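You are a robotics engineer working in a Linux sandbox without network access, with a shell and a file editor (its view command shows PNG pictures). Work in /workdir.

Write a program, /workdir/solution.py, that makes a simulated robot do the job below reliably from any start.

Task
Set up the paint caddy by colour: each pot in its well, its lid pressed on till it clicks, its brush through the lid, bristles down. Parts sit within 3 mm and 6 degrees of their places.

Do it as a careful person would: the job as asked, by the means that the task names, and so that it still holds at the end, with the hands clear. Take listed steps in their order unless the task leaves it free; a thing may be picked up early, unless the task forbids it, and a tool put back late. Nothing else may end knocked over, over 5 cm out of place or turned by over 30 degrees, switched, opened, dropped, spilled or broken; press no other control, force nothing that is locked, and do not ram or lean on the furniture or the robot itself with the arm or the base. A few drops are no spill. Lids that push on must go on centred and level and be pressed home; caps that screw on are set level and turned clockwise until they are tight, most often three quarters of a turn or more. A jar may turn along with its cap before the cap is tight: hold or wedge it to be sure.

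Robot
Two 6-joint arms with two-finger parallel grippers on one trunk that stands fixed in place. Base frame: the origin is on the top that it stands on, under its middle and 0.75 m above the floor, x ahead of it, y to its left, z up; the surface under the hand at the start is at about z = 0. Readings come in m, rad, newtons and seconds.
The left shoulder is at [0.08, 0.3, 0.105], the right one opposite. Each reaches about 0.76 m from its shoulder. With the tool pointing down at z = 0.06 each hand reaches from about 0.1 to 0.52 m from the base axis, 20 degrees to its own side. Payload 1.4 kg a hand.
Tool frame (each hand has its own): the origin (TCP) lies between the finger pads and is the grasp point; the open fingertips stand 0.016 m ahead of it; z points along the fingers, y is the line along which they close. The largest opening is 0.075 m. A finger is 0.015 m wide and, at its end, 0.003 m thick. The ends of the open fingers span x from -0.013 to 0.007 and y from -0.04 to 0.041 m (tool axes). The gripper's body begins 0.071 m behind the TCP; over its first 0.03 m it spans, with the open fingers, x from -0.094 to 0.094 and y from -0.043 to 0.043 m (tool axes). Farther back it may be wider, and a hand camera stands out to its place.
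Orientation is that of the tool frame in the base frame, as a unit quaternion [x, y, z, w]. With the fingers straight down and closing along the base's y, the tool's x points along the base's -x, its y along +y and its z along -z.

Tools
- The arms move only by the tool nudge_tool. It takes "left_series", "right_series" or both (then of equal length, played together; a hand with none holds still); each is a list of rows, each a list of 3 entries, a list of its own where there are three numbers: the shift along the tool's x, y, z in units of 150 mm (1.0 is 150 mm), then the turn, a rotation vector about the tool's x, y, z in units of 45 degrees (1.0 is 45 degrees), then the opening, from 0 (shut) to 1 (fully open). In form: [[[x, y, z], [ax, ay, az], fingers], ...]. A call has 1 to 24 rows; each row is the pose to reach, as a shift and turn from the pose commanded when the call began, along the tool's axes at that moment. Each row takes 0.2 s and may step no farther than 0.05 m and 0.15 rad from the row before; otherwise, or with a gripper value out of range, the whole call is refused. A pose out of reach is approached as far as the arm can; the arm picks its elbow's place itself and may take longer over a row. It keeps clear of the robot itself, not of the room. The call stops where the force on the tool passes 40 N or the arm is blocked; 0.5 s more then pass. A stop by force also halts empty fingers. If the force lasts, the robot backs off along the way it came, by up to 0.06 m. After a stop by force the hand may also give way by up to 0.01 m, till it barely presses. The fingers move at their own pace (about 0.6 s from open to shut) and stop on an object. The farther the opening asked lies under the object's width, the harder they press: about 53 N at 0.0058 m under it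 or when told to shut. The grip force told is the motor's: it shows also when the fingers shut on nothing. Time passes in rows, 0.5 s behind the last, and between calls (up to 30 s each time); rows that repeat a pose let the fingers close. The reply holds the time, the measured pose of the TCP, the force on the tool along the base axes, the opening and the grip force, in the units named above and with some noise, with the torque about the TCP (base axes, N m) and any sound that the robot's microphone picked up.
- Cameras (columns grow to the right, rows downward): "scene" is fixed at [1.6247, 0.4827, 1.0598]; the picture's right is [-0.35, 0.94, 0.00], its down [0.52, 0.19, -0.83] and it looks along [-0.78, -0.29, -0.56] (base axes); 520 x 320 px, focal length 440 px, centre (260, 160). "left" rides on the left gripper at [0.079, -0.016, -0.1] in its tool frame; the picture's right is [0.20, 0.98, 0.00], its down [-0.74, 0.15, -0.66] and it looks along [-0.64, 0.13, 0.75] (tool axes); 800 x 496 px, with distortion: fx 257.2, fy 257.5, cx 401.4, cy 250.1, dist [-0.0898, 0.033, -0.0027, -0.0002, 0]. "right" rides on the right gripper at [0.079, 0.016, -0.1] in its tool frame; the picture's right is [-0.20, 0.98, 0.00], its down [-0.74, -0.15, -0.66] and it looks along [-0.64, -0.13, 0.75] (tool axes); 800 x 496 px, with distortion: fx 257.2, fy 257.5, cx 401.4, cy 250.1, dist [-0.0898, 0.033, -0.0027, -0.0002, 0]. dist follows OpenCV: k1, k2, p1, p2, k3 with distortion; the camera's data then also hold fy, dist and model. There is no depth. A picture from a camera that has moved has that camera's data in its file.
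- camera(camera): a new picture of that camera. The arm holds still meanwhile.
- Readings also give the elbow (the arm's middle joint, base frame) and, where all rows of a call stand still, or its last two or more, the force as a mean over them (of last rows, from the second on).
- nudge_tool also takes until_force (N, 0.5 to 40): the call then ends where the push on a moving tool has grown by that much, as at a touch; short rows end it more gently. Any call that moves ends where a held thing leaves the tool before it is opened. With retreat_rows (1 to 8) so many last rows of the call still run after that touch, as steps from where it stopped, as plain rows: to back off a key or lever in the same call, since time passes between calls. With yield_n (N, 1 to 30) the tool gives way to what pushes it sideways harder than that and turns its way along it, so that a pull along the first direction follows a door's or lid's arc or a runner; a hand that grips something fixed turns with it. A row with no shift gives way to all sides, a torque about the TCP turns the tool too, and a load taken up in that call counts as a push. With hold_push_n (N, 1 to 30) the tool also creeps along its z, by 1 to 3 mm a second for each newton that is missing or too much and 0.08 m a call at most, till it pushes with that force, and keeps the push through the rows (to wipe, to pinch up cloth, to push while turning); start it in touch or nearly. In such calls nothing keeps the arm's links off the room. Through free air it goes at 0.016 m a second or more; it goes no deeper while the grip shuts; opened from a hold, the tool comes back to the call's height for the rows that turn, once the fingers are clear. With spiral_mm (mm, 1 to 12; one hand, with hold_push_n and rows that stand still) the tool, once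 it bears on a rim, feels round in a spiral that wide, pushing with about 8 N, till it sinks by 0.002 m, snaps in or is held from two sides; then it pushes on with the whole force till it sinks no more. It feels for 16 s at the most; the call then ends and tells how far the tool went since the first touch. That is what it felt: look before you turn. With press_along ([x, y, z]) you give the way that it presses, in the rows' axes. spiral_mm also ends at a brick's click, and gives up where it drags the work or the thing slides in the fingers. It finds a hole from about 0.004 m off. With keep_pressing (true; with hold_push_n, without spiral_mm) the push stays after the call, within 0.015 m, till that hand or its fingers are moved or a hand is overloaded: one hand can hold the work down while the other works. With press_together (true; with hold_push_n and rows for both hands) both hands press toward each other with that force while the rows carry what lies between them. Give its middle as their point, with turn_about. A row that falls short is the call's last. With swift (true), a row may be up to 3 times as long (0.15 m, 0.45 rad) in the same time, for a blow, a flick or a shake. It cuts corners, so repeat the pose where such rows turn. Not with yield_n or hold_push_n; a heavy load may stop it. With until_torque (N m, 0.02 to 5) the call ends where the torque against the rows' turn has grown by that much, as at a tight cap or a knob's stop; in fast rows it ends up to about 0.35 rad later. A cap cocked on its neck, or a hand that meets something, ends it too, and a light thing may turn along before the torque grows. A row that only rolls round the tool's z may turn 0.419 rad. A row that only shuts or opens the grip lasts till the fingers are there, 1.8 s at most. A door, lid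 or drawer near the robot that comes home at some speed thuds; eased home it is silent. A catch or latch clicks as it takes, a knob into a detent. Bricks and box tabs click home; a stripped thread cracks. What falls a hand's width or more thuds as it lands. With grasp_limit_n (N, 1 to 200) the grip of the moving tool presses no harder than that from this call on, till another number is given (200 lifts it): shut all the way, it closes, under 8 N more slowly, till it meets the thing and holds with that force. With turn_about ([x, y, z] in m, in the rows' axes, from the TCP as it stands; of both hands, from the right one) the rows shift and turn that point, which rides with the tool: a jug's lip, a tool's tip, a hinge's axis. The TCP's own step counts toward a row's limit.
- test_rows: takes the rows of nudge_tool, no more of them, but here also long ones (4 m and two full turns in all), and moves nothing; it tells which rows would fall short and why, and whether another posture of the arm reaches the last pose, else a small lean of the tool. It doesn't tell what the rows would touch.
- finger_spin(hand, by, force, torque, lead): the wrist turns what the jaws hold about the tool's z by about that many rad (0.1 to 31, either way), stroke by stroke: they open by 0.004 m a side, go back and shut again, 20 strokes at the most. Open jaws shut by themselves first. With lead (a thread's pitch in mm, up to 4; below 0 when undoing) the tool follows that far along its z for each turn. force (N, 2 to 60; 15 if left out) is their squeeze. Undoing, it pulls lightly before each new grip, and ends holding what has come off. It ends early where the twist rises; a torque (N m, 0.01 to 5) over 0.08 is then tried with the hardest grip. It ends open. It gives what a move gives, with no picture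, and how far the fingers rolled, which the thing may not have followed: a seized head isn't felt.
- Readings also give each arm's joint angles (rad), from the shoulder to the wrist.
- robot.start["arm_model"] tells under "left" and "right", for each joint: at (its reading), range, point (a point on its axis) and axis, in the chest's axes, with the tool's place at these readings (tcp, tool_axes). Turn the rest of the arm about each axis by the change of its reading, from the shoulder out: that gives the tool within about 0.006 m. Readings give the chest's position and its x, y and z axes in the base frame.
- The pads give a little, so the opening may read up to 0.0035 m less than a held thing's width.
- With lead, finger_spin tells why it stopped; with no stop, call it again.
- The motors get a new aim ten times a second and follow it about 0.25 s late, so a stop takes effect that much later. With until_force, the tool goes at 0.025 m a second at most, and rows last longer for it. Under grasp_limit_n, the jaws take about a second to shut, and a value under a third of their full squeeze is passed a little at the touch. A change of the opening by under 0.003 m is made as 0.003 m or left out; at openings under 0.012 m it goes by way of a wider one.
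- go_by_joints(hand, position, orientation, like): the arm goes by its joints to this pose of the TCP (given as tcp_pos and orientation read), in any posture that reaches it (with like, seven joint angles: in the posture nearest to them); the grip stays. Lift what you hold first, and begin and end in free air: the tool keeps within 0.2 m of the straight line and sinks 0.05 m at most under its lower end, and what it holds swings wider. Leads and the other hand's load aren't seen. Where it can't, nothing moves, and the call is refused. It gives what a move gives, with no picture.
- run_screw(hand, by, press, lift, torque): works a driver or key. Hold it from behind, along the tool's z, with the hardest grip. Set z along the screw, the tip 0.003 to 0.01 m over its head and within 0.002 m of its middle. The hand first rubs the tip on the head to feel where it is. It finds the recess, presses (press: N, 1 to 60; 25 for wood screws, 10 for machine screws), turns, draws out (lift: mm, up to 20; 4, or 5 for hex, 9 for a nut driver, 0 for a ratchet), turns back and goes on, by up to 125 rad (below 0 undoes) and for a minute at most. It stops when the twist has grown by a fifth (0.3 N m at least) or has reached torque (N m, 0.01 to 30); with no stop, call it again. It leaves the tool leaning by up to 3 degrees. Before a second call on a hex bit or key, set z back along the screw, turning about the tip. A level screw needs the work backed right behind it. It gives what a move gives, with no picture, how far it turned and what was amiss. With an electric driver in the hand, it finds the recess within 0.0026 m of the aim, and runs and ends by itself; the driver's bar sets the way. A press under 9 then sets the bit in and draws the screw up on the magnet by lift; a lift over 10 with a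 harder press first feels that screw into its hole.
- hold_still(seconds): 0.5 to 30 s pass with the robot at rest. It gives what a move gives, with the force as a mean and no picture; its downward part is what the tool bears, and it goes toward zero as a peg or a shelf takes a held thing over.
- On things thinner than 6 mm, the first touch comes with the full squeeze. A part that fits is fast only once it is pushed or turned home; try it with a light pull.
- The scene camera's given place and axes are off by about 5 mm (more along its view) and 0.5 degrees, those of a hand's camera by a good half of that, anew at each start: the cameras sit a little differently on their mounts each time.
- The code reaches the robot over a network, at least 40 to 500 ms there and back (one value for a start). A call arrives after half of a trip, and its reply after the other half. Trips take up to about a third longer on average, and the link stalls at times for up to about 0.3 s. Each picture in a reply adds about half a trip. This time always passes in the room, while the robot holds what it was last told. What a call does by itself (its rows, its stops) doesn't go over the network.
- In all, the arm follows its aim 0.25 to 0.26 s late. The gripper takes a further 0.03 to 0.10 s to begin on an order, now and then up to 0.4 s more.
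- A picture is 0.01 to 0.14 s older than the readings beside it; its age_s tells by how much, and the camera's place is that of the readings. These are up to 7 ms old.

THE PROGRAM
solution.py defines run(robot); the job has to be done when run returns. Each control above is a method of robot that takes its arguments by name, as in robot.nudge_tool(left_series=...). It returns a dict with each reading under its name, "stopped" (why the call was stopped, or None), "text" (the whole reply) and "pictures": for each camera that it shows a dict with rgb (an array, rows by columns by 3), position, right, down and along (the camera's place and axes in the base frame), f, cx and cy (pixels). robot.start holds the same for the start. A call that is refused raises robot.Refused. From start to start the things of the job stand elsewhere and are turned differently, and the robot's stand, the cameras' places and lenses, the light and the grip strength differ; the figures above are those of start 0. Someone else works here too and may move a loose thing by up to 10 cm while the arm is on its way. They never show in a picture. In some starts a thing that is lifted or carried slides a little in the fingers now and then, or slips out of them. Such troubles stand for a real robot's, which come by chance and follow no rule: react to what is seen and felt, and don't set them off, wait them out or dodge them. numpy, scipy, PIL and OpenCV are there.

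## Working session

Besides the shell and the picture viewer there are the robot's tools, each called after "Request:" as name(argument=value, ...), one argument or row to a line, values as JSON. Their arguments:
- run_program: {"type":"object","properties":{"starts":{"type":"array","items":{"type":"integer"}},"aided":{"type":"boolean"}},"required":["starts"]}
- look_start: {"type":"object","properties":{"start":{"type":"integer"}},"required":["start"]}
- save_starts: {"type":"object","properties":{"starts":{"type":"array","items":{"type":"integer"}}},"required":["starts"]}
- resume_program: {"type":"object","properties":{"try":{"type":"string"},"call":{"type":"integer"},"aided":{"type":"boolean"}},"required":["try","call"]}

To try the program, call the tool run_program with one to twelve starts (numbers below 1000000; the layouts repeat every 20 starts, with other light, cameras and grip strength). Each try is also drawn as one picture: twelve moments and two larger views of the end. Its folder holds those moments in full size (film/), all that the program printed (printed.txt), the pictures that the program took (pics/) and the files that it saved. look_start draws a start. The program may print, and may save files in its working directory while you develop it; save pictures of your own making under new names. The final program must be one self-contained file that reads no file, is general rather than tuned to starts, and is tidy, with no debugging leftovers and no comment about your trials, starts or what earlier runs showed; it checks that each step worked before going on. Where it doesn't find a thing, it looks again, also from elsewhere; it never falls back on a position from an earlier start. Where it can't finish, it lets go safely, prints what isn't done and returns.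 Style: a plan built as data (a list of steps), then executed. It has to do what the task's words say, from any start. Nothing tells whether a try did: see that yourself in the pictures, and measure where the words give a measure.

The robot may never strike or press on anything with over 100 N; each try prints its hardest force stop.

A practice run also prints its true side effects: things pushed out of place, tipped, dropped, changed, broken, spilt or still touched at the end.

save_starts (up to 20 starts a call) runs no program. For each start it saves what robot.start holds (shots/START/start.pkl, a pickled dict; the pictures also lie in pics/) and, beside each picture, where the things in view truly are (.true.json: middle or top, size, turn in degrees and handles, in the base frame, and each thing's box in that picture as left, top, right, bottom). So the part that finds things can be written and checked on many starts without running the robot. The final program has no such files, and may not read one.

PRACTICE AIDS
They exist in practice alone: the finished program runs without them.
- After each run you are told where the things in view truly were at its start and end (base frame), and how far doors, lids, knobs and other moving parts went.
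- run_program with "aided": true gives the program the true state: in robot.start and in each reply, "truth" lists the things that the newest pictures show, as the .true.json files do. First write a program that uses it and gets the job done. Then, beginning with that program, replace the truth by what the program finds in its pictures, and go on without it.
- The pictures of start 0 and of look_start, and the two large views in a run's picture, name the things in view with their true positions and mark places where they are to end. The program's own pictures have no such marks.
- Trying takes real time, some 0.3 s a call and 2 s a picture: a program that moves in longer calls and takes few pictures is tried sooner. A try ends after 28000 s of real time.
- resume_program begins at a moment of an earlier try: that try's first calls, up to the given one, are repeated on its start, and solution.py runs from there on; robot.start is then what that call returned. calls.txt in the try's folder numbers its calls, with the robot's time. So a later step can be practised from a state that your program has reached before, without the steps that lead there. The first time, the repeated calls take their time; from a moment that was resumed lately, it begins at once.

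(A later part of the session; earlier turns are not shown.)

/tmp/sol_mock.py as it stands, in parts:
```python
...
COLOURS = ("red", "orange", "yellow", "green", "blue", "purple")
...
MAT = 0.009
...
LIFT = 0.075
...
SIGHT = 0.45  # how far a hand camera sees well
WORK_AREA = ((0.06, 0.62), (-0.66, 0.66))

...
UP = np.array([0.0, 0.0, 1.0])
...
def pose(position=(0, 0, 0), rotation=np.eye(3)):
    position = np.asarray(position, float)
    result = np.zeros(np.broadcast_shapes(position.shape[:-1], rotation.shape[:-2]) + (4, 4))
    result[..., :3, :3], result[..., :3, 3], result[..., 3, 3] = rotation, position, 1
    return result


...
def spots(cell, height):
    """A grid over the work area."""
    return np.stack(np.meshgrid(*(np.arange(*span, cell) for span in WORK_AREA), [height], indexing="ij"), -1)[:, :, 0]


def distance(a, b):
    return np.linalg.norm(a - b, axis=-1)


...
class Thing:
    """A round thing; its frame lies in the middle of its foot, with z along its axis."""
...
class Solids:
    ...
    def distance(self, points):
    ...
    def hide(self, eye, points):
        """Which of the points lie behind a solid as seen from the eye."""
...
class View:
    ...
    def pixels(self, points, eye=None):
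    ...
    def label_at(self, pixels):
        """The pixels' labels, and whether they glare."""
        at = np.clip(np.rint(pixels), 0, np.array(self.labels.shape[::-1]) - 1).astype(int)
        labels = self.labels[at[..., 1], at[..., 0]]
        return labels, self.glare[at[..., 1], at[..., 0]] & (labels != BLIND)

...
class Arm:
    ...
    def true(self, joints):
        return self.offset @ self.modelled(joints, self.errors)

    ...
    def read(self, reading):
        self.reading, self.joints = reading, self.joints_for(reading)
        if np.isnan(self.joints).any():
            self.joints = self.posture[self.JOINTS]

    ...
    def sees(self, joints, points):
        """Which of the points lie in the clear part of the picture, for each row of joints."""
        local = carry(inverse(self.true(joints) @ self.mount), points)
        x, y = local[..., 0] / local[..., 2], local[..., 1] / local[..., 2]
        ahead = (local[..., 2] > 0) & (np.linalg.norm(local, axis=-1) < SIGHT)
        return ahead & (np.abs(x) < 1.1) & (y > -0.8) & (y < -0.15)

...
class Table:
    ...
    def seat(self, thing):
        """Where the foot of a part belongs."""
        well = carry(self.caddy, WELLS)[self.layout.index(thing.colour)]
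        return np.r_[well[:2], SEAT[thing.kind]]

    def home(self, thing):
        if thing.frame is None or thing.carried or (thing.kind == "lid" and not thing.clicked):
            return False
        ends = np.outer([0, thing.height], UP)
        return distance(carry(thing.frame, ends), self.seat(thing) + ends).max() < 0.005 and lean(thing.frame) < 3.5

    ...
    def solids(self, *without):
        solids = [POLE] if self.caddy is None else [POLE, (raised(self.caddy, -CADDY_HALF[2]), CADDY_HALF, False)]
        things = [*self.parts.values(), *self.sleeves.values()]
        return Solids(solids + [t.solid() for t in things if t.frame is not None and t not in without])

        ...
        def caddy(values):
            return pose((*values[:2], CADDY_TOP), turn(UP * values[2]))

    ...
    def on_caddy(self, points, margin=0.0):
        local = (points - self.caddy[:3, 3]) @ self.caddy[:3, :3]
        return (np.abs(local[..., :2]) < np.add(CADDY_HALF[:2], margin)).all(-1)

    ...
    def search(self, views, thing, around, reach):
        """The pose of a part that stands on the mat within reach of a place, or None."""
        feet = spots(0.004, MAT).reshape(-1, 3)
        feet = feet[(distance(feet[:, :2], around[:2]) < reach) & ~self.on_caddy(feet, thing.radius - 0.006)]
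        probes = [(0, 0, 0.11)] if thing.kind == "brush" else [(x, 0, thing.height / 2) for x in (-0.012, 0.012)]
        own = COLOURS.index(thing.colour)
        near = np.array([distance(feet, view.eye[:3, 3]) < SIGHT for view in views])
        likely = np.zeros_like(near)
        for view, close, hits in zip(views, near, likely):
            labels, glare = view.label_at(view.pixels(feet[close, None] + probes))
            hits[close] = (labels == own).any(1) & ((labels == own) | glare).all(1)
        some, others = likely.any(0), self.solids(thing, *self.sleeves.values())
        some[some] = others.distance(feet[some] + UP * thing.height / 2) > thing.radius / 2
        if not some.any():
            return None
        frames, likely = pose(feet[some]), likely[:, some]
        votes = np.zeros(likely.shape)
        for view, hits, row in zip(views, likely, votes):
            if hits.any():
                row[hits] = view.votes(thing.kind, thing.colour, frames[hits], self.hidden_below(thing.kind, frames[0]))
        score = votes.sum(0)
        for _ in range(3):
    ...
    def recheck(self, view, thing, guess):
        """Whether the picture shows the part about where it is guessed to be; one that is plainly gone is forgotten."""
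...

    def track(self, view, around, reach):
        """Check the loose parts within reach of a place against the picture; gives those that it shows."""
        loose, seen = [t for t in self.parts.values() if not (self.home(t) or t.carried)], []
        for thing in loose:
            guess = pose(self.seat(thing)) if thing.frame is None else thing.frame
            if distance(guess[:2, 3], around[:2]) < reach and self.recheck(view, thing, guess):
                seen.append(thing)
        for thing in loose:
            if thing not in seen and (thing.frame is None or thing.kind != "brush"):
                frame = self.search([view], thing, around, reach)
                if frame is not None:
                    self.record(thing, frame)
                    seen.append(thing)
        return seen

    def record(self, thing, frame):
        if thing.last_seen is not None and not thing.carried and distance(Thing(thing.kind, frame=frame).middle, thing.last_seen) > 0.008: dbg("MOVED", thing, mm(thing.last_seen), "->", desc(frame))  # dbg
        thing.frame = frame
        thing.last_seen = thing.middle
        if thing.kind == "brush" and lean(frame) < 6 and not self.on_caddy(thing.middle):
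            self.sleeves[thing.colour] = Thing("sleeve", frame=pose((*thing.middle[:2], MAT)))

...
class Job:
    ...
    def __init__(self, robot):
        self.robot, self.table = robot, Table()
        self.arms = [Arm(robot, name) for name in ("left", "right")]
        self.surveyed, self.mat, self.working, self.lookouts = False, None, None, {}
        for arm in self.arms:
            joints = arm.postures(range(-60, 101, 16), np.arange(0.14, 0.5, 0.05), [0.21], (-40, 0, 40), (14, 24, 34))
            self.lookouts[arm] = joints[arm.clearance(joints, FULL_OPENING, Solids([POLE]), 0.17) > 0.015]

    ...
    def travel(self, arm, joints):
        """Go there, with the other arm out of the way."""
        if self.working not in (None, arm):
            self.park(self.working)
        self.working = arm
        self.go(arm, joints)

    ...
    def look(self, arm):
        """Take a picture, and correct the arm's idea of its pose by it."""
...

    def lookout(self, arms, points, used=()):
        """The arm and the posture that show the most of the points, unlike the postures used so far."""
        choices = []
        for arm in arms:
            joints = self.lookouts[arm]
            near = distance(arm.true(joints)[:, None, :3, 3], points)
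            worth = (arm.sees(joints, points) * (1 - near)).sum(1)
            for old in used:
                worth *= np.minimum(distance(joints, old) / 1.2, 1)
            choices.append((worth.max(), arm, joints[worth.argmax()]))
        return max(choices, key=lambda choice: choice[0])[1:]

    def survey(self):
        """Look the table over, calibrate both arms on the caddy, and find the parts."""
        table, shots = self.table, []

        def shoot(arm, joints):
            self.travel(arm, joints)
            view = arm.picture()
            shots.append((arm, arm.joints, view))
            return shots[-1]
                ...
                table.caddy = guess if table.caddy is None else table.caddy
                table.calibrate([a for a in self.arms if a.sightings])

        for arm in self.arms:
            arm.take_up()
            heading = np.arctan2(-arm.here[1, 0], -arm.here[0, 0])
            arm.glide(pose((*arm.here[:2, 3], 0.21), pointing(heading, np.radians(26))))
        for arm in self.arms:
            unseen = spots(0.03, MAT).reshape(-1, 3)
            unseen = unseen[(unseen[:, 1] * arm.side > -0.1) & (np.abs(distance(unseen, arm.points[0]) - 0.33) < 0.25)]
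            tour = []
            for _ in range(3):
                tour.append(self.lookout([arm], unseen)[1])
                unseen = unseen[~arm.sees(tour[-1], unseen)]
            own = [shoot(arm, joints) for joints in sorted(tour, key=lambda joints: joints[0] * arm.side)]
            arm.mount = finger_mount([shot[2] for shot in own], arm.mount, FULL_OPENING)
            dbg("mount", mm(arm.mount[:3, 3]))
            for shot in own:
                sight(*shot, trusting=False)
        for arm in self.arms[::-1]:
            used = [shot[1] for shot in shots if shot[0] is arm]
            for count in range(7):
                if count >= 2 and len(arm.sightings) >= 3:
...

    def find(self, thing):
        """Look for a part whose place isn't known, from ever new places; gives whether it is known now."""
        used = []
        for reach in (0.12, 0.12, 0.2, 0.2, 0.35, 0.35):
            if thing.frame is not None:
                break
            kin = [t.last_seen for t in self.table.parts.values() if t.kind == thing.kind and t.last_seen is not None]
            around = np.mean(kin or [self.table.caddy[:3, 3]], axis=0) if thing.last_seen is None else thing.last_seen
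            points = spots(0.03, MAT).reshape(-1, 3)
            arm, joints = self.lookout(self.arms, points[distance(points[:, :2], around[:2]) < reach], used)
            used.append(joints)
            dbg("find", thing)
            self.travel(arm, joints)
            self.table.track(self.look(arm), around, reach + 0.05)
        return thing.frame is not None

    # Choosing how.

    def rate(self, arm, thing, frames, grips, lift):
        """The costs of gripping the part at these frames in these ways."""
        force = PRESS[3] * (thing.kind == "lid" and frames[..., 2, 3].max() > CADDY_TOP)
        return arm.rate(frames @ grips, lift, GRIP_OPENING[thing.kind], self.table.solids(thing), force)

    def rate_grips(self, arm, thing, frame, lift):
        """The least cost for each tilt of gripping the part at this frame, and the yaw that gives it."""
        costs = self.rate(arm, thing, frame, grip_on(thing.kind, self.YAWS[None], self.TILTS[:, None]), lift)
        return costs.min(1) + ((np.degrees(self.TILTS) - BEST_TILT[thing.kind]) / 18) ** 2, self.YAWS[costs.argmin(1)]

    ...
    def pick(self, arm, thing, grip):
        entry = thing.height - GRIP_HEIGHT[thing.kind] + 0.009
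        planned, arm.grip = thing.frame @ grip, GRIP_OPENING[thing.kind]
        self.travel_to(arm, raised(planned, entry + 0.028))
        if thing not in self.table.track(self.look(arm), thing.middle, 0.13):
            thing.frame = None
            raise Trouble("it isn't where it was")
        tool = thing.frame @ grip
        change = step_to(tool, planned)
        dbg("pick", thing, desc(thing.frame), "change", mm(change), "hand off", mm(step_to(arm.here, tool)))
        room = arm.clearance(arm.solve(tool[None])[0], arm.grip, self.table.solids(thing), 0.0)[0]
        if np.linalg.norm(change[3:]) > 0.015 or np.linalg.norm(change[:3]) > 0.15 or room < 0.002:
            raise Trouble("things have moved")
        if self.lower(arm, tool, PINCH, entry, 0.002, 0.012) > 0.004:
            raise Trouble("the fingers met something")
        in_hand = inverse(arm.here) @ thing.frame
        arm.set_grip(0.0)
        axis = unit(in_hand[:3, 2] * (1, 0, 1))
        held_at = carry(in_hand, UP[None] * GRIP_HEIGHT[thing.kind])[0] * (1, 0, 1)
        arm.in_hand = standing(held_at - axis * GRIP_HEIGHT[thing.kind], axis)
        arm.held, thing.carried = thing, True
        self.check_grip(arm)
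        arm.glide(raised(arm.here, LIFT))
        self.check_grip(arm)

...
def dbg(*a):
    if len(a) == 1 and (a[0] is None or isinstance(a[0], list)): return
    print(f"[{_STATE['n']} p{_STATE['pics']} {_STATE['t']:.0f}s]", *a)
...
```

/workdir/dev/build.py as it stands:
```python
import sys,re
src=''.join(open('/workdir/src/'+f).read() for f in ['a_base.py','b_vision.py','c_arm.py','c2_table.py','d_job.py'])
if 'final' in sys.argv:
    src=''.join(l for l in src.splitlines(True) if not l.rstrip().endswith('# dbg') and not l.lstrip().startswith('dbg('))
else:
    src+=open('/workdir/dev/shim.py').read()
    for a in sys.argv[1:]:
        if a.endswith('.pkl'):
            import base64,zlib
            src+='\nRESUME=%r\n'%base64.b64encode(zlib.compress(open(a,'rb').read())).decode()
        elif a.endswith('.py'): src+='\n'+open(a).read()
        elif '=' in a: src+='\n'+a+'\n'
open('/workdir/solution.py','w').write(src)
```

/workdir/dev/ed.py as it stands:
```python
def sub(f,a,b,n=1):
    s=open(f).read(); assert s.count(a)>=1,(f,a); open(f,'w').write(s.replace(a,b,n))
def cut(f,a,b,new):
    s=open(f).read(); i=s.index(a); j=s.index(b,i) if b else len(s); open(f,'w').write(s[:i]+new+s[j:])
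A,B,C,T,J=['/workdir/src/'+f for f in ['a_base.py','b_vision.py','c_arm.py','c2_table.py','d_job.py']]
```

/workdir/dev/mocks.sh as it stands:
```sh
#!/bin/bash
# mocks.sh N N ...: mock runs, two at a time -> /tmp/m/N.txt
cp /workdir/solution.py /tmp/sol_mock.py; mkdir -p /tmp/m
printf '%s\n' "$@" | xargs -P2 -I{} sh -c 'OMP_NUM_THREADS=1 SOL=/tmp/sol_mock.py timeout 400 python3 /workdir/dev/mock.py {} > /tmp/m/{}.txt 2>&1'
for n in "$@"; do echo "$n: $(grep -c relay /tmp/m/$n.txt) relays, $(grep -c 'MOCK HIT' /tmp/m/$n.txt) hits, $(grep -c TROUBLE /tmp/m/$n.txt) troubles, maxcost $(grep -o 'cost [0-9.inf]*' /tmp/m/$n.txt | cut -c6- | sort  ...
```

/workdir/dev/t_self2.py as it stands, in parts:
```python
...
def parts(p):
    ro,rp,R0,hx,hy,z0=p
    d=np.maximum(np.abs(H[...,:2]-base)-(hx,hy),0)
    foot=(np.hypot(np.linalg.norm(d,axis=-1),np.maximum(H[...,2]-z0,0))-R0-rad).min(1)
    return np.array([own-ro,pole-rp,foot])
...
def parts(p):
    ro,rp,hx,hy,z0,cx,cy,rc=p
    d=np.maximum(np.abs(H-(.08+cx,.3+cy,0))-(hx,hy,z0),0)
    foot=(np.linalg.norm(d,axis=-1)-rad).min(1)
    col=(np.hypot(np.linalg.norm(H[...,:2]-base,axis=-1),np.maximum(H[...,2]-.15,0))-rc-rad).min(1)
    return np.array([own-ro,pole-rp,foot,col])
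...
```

```bash
cd /workdir; grep -v "   sink\|gap \|sight \|glide\|   turn\|CHECK\| go " /tmp/m/4.txt | grep -n -B12 -A22 -m1 "TROUBLE" | cut -c1-180; grep -B1 TROUBLE /tmp/m/4.txt | grep -v "TROUBLE\|CHECK\|--" | sort | uniq -c; grep -B2 TROUBLE /tmp/m/4.txt | grep "^[a-z]" | sort | uniq -c
```

```text
99-[218 p38 324s] check green lid [ 0.8 -0.6  0.2] ax[-0.  0.] <43 s0.98 c0.63>
100-[218 p38 324s] placed green lid True home True 
101-[218 p38 324s] find blue lid
102-[220 p39 327s] find blue lid
103-[224 p40 338s] find blue lid
104-[228 p41 349s] check blue lid [ 0.5 -0.2  0. ] ax[ 0. -0.] <2 s0.33 c0.09>
105-[228 p41 349s] find blue lid
106-[230 p42 352s] check blue lid [-1.6  0.3 -0.8] ax[0. 0.] <29 s0.83 c0.50>
107-[230 p42 352s] choose blue lid [432.6  25.2  59.9] ax[0. 0.] left cost 13.2 tilt 25.0 yaw -22.0  [434.8  24.5  60.7]
108-[233 p43 361s] check blue lid [-4.   2.3 -1.6] ax[ 0. -0.] <11 s0.26 c0.60>
109-[233 p43 361s] GONE blue lid <11 s0.26 c0.60>
110-blue lid: it isn't where it was
111:[233 p43 361s] TROUBLE None
112-[234 p43 363s] find blue lid
113-[237 p44 374s] check blue lid [-2.3  0.1 -0.9] ax[0. 0.] <2 s0.05 c0.61>
114-[237 p44 374s] search purple lid [504. 144.   9.] [0.4] -> [498.2 141.5   8.8] ax[0. 0.] <13 s1.00 c0.19>
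115-[237 p44 374s] find blue lid
116-[239 p45 378s] check blue lid [-1.1 -1.8 -0.8] ax[0. 0.] <3 s0.08 c0.51>
117-[239 p45 378s] find blue lid
118-[243 p46 389s] check blue lid [-1.3  1.  -0.9] ax[ 0. -0.] <0 s0.00 c0.64>
119-[243 p46 389s] search red lid [ 392. -132.    9.] [0.6] -> [ 392. -132.    9.] ax[0. 0.] <0 s0.00 c0.00>
120-[243 p46 389s] search blue lid [504. -20.   9.] [0.4] -> [504. -20.   9.] ax[0. 0.] <0 s0.00 c0.00>
121-[243 p46 389s] search purple lid [512.  92.   9.] [0.6] -> [506.   92.4   8.8] ax[0. 0.] <17 s1.00 c0.24>
122-[243 p46 389s] find blue lid
123-[245 p47 391s] check blue lid [-0.8  1.1 -0.9] ax[ 0. -0.] <25 s0.57 c0.63>
124-[245 p47 391s] find blue lid
125-[247 p48 395s] check blue lid [-0.4  1.5 -0.6] ax[ 0. -0.] <7 s0.22 c0.46>
126-[247 p48 395s] find blue lid
127-[251 p49 407s] check blue lid [-3.8  0.2 -1.1] ax[0. 0.] <10 s0.25 c0.57>
128-[251 p49 407s] choose purple lid [ 460.7 -264.9    9.1] ax[-0.  0.] right cost 11.2 tilt 35.0 yaw 7.0  [435.1 112.5  60.7]
129-[253 p50 411s] pick purple lid [ 460.7 -265.1    9.3] ax[-0. -0.] change [ 0.1 -0.1  0.  -0.  -0.2  0.2] hand off [-0.2  0.1 -0.   0.   0.2 41.6]
130-[262 p51 424s] load purple lid <56 s1.00 c0.80> swell 0.00 slip [-0.1 -2.1  0.1  0.1  0.  -0. ]
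131-[262 p51 424s] hover purple lid [ 0.   0.  57.2] ax[-0.1 -0.1] 
132-[272 p51 433s] left 2.2 purple lid 
133-[273 p51 436s] REPLY nudge_tool None ['heard: snap']
     11 blue lid: it isn't where it was
```

```bash
cd /workdir; grep "blue lid" /tmp/m/4.txt | head -12 | cut -c1-170; grep -A1 "find blue lid" /tmp/m/4.txt | grep " go " | head -8 | cut -c1-150; python3 - <<'E'
import cv2,numpy as np
ims=[cv2.resize(cv2.imread(f'/tmp/mock4/{n:03d}.png')[:380],None,fx=.5,fy=.5,interpolation=cv2.INTER_AREA) for n in range(1,17)]
for n,i in enumerate(ims): cv2.putText(i,str(n+1),(5,20),0,.7,(255,255,255),2)
cv2.imwrite('v.png',np.vstack([np.hstack(ims[i:i+4]) for i in range(0,16,4)]))
E
```

```text
[28 p10 63s] search blue lid [492. 216.   9.] [ 0.   0.6 -0.1  0.   0.   0.   0.   0.   0.   0.1] -> [492. 216.   9.] ax[0. 0.] <0 s0.00 c0.00>
[28 p10 63s] search blue lid [520. 228.   9.] [0.  0.  0.  0.  0.  0.  0.  0.  0.  0.5] -> [514.1 226.9   8.8] ax[0. 0.] <19 s1.00 c0.27>
[31 p11 72s] find blue lid
[33 p12 74s] find blue lid
[37 p13 86s] find blue lid
[41 p14 98s] find blue lid
[43 p15 101s] find blue lid
[47 p16 113s] check blue lid [-0.4 -0.4 -0. ] ax[0. 0.] <1 s0.03 c0.57>
[47 p16 113s] find blue lid
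[51 p17 123s] check blue lid [ 0.  0. -0.] ax[0. 0.] <0 s0.00 c0.63>
[78 p21 158s] search blue lid [500. 196.   9.] [0.5] -> [500. 196.   9.] ax[0. 0.] <0 s0.00 c0.00>
[218 p38 324s] find blue lid
[31 p11 72s] go right 2 [[295.0, -129.0, 209.0], [239.0, -235.0, 209.0]]
[33 p12 74s] go right 2 [[239.0, -235.0, 209.0], [304.0, -414.0, 210.0]]
[37 p13 86s] go left 2 [[244.0, -155.0, 209.0], [305.0, 414.0, 210.0]]
[41 p14 98s] go right 2 [[295.0, -129.0, 209.0], [349.0, -280.0, 209.0]]
[43 p15 101s] go right 2 [[350.0, -280.0, 209.0], [304.0, -414.0, 210.0]]
[47 p16 113s] go left 2 [[300.0, -8.0, 209.0], [304.0, 414.0, 210.0]]
[218 p38 324s] go right 2 [[432.0, -65.0, 127.0], [254.0, -159.0, 209.0]]
[220 p39 327s] go right 2 [[254.0, -159.0, 209.0], [304.0, -414.0, 210.0]]
```

View /workdir/v.png

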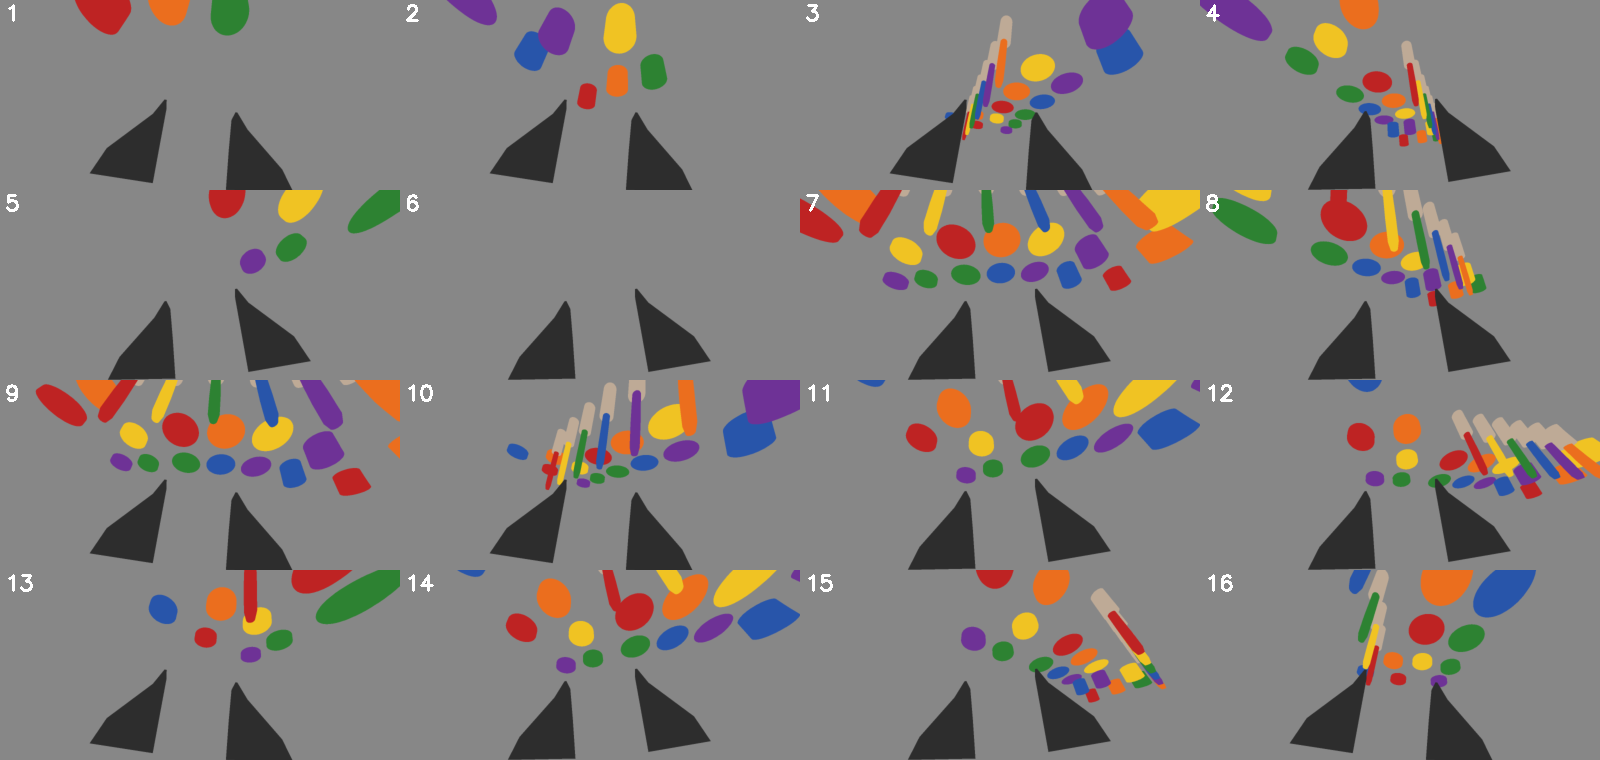

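```bash
cd /workdir; python3 - <<'E'
exec(open('/workdir/dev/ed.py').read())
sub(J,'[0.21], (-40, 0, 40), (14, 24, 34))','[0.21], (-40, 0, 40), (-6, 14, 29))')
cut(J,'    def lookout(self','    def survey','''    def lookout(self, arms, points, used=(), weights=1.0):
        """The arm and the posture that show the most of the points, unlike the postures used so far."""
        choices = []
        for arm in arms:
            joints = self.lookouts[arm]
            near = distance(arm.true(joints)[:, None, :3, 3], points)
            worth = (arm.sees(joints, points) * (1 - near) * weights).sum(1)
            for old in used:
                worth *= np.minimum(distance(joints, old) / 1.2, 1)
            choices.append((worth.max(), arm, joints[worth.argmax()]))
        return max(choices, key=lambda choice: choice[0])[1:]

    def sweep(self, arms, around, spread, count):
        """So many arms and postures from which the table is seen, first around a place and then ever farther."""
        points, used = spots(0.03, MAT).reshape(-1, 3), []
        weights = np.exp(-distance(points[:, :2], around[:2]) / spread) * (self.table.solids().distance(points) > 0)
        for _ in range(count):
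            arm, joints = self.lookout(arms, points, used, weights)
            weights[arm.sees(joints, points)] *= 0.1
            used.append(joints)
            yield arm, joints

''')
cut(J,'            unseen = spots(0.03','            own = [shoot','''            tour = [joints for _, joints in self.sweep([arm], arm.points[0] + (0.22, -0.08 * arm.side, 0), 0.15, 4)]
''')
cut(J,'    def find(self','    # Choosing how','''    def find(self, thing):
        """Look for a part whose place isn't known, from ever new places; gives whether it is known now."""
        kin = [t.last_seen for t in self.table.parts.values() if t.kind == thing.kind and t.last_seen is not None]
        around = np.mean(kin or [self.table.caddy[:3, 3]], axis=0) if thing.last_seen is None else thing.last_seen
        for arm, joints in self.sweep(self.arms, around, 0.2 if thing.last_seen is None else 0.06, 8):
            if thing.frame is not None:
                break
            dbg("find", thing)
            self.travel(arm, joints)
            self.table.track(self.look(arm), around)
        return thing.frame is not None

''')
sub(J,'self.table.track(self.look(arm), thing.middle, 0.13)','self.table.track(self.look(arm), thing.middle)')
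cut(T,'    def track(self','    def record','''    def track(self, view, around):
        """Check the loose parts near a place against the picture and seek the lost ones; gives those that it shows."""
        loose, seen = [t for t in self.parts.values() if not (self.home(t) or t.carried)], []
        for thing in loose:
            guess = thing.frame
            if guess is None and thing.last_seen is not None and self.on_caddy(thing.last_seen):
                guess = pose(self.seat(thing))
            if guess is not None and distance(guess[:2, 3], around[:2]) < NEAR and self.recheck(view, thing, guess):
                seen.append(thing)
        for thing in loose:
            if thing not in seen and (thing.frame is None or thing.kind != "brush"):
                frame = self.search([view], thing, around, np.inf if thing.frame is None else NEAR)
                if frame is not None:
                    self.record(thing, frame)
                    seen.append(thing)
        return seen

''')
sub(A,'''WORK_AREA =''','''NEAR = 0.13  # parts so near the work are checked in each picture
WORK_AREA =''')
E
python3 dev/build.py; bash dev/mocks.sh 4 16 17 19 3 11; grep -c "find " /tmp/m/{4,16,17,19,3,11}.txt; python3 - <<'E'
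import cv2,numpy as np
ims=[cv2.resize(cv2.imread(f'/tmp/mock4/{n:03d}.png')[:380],None,fx=.5,fy=.5,interpolation=cv2.INTER_AREA) for n in range(1,13)]
for n,i in enumerate(ims): cv2.putText(i,str(n+1),(5,20),0,.7,(255,255,255),2)
cv2.imwrite('v.png',np.vstack([np.hstack(ims[i:i+4]) for i in range(0,12,4)]))
E
```

```text
4: 0 relays, 0 hits, 0 troubles, maxcost 11.2 MOCK END t=625 pics=68 bad: 0 []
16: 0 relays, 0 hits, 0 troubles, maxcost 10.1 MOCK END t=624 pics=68 bad: 0 []
17: 0 relays, 0 hits, 0 troubles, maxcost 12.6 MOCK END t=634 pics=68 bad: 0 []
19: 0 relays, 0 hits, 0 troubles, maxcost 12.8 MOCK END t=614 pics=67 bad: 0 []
3: 0 relays, 0 hits, 1 troubles, maxcost inf MOCK END t=636 pics=70 bad: 1 ['blue brush [-258.4 -206.1  -12. ] ax[0. 0.]']
11: 0 relays, 0 hits, 0 troubles, maxcost 15.6 MOCK END t=646 pics=71 bad: 0 []
/tmp/m/4.txt:0
/tmp/m/16.txt:0
/tmp/m/17.txt:0
/tmp/m/19.txt:0
/tmp/m/3.txt:3
/tmp/m/11.txt:3
```

View /workdir/v.png

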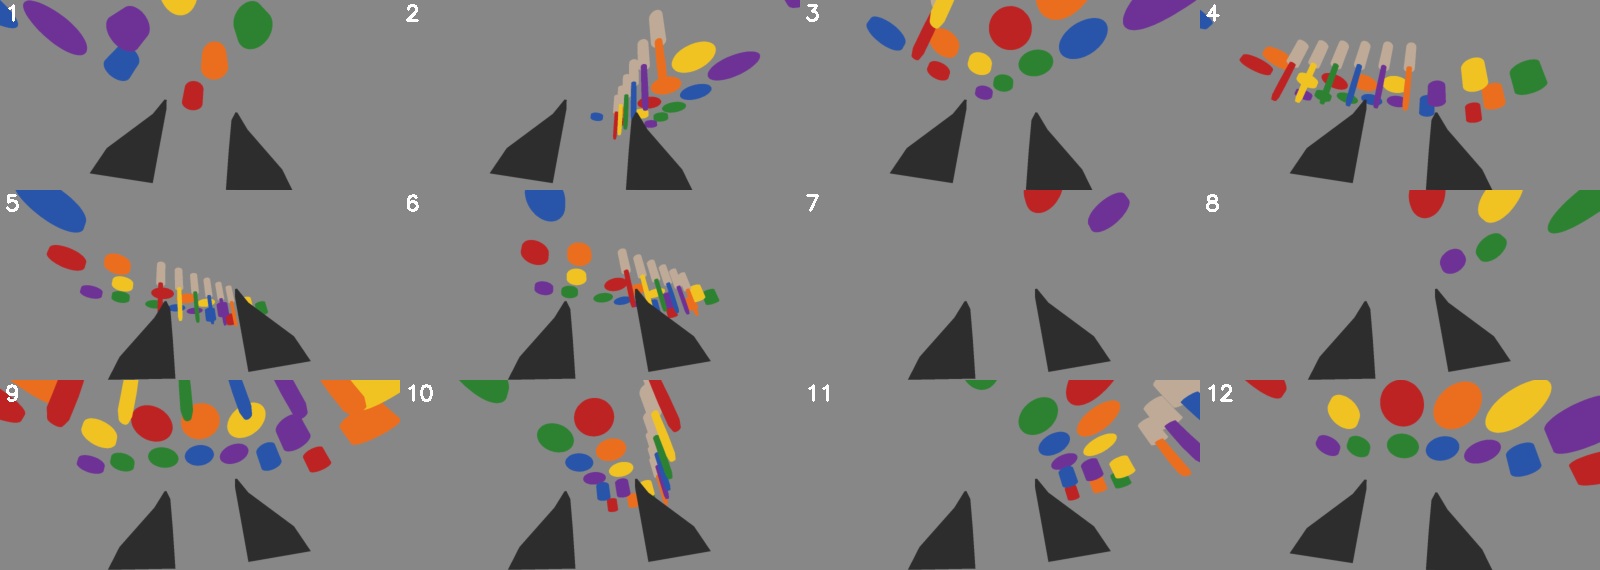

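```bash
cd /workdir; grep "blue brush\|find" /tmp/m/3.txt | cut -c1-170 | head -30; grep "find" /tmp/m/11.txt
```

```text
[33 p12 69s] search blue brush [ 176. -308.    9.] [0.  0.  1.  0.  0.  0.9 0.  0.  0.  0.  0.  1. ] -> [ 174.9 -307.     9.6] ax[0. 0.] <74 s1.00 c0.99>
[363 p51 485s] choose blue brush [ 174.9 -307.     9.6] ax[0. 0.] left cost inf tilt 5.0 yaw -180.0  [ 434.9 -101.9   21. ]
[420 p58 547s] find orange brush
[422 p59 549s] find orange brush
[426 p60 562s] find orange brush
[485 p68 629s] choose blue brush [ 174.9 -307.     9.6] ax[0. 0.] left cost inf tilt 5.0 yaw -180.0  [ 434.9 -101.9   21. ]
[487 p69 631s] choose blue brush [ 174.9 -307.     9.6] ax[0. 0.] left cost inf tilt 5.0 yaw -180.0  [ 434.9 -101.9   21. ]
Not done: blue brush.
MOCK END t=636 pics=70 bad: 1 ['blue brush [-258.4 -206.1  -12. ] ax[0. 0.]']
[34 p13 71s] find green lid
[38 p14 80s] find green lid
[42 p15 90s] find green lid
```

```bash
cd /workdir; cat > dev/t_map.py <<'E'
exec(open('/workdir/dev/lib.py').read())
class R: start=pickle.load(open('/workdir/shots/0/start.pkl','rb'))
job=Job(R); 
for a in job.arms: a.mount=a.mount
for kind in sys.argv[1:]:
    t=Thing(kind,'red'); print(kind)
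    for x in list(np.arange(.10,.221,.02))+[.5,.54,.58,.62]:
        row=[]
        for y in np.arange(0,.57,.04):
            c=min(job.rate_grips(a,t,pose((x,y,MAT)),LIFT)[0].min() for a in job.arms); row.append('  .' if np.isinf(c) else '%3d'%c)
        print('%.2f'%x,''.join(row))
E
python3 dev/t_map.py lid pot brush; python3 - <<'E'
import json,glob,numpy as np
P=[]
for n in range(20):
    for f in glob.glob(f'/workdir/shots/{n}/pics/*.true.json'):
        t=json.load(open(f)); t=t['things'] if 'things' in t else t
        P+=[(round(np.hypot(x['centre'][0]-.08,abs(x['centre'][1])-.3),3),n,x['name'][-3:],tuple(x['centre'][:2])) for x in t if 'lid' in x['name'] or 'pot' in x['name']]
P=sorted(set(P)); print(P[:8]); print(P[-6:])
E
```

```text
lid
0.10   6  4  3  2  2  4  4  6  9  .  .  3  2  2  2
0.12   3  2  2  2  2  3  4  5  7  .  .  3  2  2  2
0.14   2  2  2  2  2  2  4  5  6  .  4  2  2  2  2
0.16   2  2  2  2  2  2  3  5  6  3  2  2  2  2  2
0.18   2  2  2  2  2  2  2  3  3  2  2  2  2  2  2
0.20   2  2  2  2  2  2  2  2  2  2  2  2  2  2  2
0.22   2  2  2  2  2  2  2  2  2  2  2  2  2  2  2
0.50   3  3  3  3  2  2  2  2  2  2  2  2  3  3  3
0.54   4  4  3  3  3  3  3  3  3  3  3  3  3  3  4
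0.58   5  5  4  4  3  3  3  3  3  3  3  3  4  4  5
0.62   .  6  5  5  4  4  4  4  4  4  4  4  5  5  6
pot
0.10   6  4  2  2  2  4  5  6  .  .  .  2  2  2  2
0.12   3  2  2  2  2  3  4  5  .  .  .  2  2  2  2
0.14   2  2  2  2  2  2  3  5  .  .  3  2  2  2  2
0.16   2  2  2  2  2  2  3  5  .  3  2  2  2  2  2
0.18   2  2  2  2  2  2  2  3  2  2  2  2  2  2  2
0.20   2  2  2  2  2  2  2  2  2  2  2  2  2  2  2
0.22   2  2  2  2  2  2  2  2  2  2  2  2  2  2  2
0.50   3  3  3  2  2  2  2  2  2  2  2  2  2  3  3
0.54   4  3  3  3  3  2  2  2  2  2  2  3  3  3  3
0.58   5  4  4  4  3  3  3  3  3  3  3  3  4  4  4
0.62   .  6  5  5  4  4  4  4  4  4  4  4  5  5  6
brush
0.10   5  3  2  2  3  3  4  .  .  .  .  2  2  2  2
0.12   2  2  2  2  2  3  3  .  .  .  .  2  2  2  2
0.14   2  2  2  2  2  3  3  .  .  .  6  2  2  2  2
0.16   2  2  2  2  2  3  3  .  .  .  3  2  2  2  2
0.18   2  2  2  2  2  2  3  .  .  3  2  2  2  2  2
0.20   2  2  2  2  2  2  2  3  3  2  2  2  2  2  2
0.22   2  2  2  2  2  2  2  2  2  2  2  2  2  2  2
0.50   3  3  2  2  2  2  2  2  2  2  2  2  2  2  3
0.54   4  3  3  3  3  2  2  2  2  2  2  3  3  3  3
0.58   .  .  4  3  3  3  3  3  3  3  3  3  3  4  .
0.62   .  .  .  .  .  5  4  4  4  4  5  .  .  .  .
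[(np.float64(0.105), 7, 'lid', (0.183, -0.32)), (np.float64(0.113), 18, 'lid', (0.189, 0.33)), (np.float64(0.122), 4, 'lid', (0.2, -0.279)), (np.float64(0.124), 11, 'lid', (0.196, -0.343)), (np.float64(0.124), 16, 'lid', (0.189, -0.359)), (np.float64(0.125), 9, 'lid', (0.185, -0.367)), (np.float64(0.128), 0, 'lid', (0.208, -0.299)), (np.float64(0.129), 2, 'pot', (0.208, 0.312))]
[(np.float64(0.446), 6, 'pot', (0.494, 0.135)), (np.float64(0.451), 1, 'pot', (0.494, 0.12)), (np.float64(0.453), 1, 'lid', (0.512, -0.436)), (np.float64(0.454), 13, 'pot', (0.487, 0.098)), (np.float64(0.462), 5, 'lid', (0.495, -0.504)), (np.float64(0.466), 5, 'pot', (0.46, 0.03))]
```

```bash
cd /workdir; grep "orange brush" /tmp/m/3.txt | cut -c1-170 | head -12; grep "green lid" /tmp/m/11.txt | head -8 | cut -c1-170
```

```text
[33 p12 69s] search orange brush [ 248. -152.    9.] [0.  0.  0.  1.  0.9 0.8 0.  0.  0.  0.5 1.  1. ] -> [ 247.4 -150.8    9.4] ax[0. 0.] <74 s0.99 c1.00>
[417 p57 544s] choose orange brush [ 247.5 -151.1    9.6] ax[0. 0.] right cost 4.7 tilt 30.0 yaw 38.0  [ 346.4 -100.5   21. ]
orange brush: it isn't where it was
[420 p58 547s] find orange brush
[422 p59 549s] search orange brush [ 236. -160.    9.] [0.4] -> [ 246.1 -152.3    9.8] ax[ 0. -0.] <23 s1.00 c0.31>
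[422 p59 549s] find orange brush
[426 p60 562s] search orange brush [ 248. -140.    9.] [0.6] -> [ 247.4 -145.8    9.4] ax[ 0. -0.] <43 s1.00 c0.57>
[426 p60 562s] search orange brush [ 248. -160.    9.] [0.5] -> [ 248.1 -152.8    9. ] ax[-0. -0.] <42 s1.00 c0.56>
[426 p60 562s] search orange brush [ 252. -184.    9.] [0.4] -> [ 249.6 -167.5    8.9] ax[-0.  0.] <36 s1.00 c0.48>
[426 p60 562s] find orange brush
[428 p61 567s] search orange brush [ 248. -152.    9.] [1.] -> [ 247.8 -150.9    9.2] ax[0. 0.] <75 s1.00 c1.00>
[428 p61 567s] choose orange brush [ 247.8 -150.9    9.2] ax[0. 0.] right cost 6.2 tilt 30.0 yaw 38.0  [ 346.4 -100.5   21. ]
[34 p13 71s] search green lid [464. 232.   9.] [0.  0.  0.  0.  0.  0.  0.  0.  0.6 0.  0.  0.  0. ] -> [464. 232.   9.] ax[0. 0.] <0 s0.00 c0.00>
[34 p13 71s] search green lid [452. 172.   9.] [ 0.6 -0.1  0.   0.   0.   0.   0.   0.   0.   0.   0.   0.   0. ] -> [448.4 171.5   8.9] ax[0. 0.] <11 s1.00 c0.16>
[34 p13 71s] search green lid [448. 220.   9.] [0.  0.  0.  0.  0.  0.  0.  0.  0.4 0.  0.  0.  0. ] -> [448. 220.   9.] ax[0. 0.] <0 s0.00 c0.00>
[34 p13 71s] find green lid
[38 p14 80s] find green lid
[42 p15 90s] find green lid
[46 p16 100s] search green lid [ 264. -420.    9.] [1.] -> [ 263.7 -417.9    9.4] ax[-0.  0.] <70 s1.00 c1.00>
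[185 p34 263s] choose green lid [ 263.7 -417.9    9.4] ax[-0.  0.] right cost 9.4 tilt 15.0 yaw -30.0  [ 434.9 -164.1   60.7]
```

```bash
cd /workdir; python3 - <<'E'
exec(open('/workdir/dev/ed.py').read())
cut(T,'        own = COLOURS.index(thing.colour)\n        near','        if not some.any():','''        own, others = COLOURS.index(thing.colour), self.solids(thing, *self.sleeves.values())
        likely = np.array([distance(feet, view.eye[:3, 3]) < SIGHT for view in views])
        for view, hits in zip(views, likely):
            labels, glare = view.label_at(view.pixels(feet[hits, None] + probes))
            hits[hits] = (labels == own).any(1) & ((labels == own) | glare).all(1)
            hits[hits] = ~others.hide(view.eye[:3, 3], feet[hits] + np.mean(probes, axis=0))
        some = likely.any(0)
        some[some] = others.distance(feet[some] + UP * thing.height / 2) > thing.radius / 2
''')
E
python3 dev/build.py; bash dev/mocks.sh 11 7;  grep -c "find " /tmp/m/{11,7}.txt
```

```text
11: 0 relays, 0 hits, 0 troubles, maxcost 15.6 MOCK END t=646 pics=71 bad: 0 []
7: 0 relays, 0 hits, 0 troubles, maxcost 12.9 MOCK END t=608 pics=68 bad: 0 []
/tmp/m/11.txt:3
/tmp/m/7.txt:0
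```

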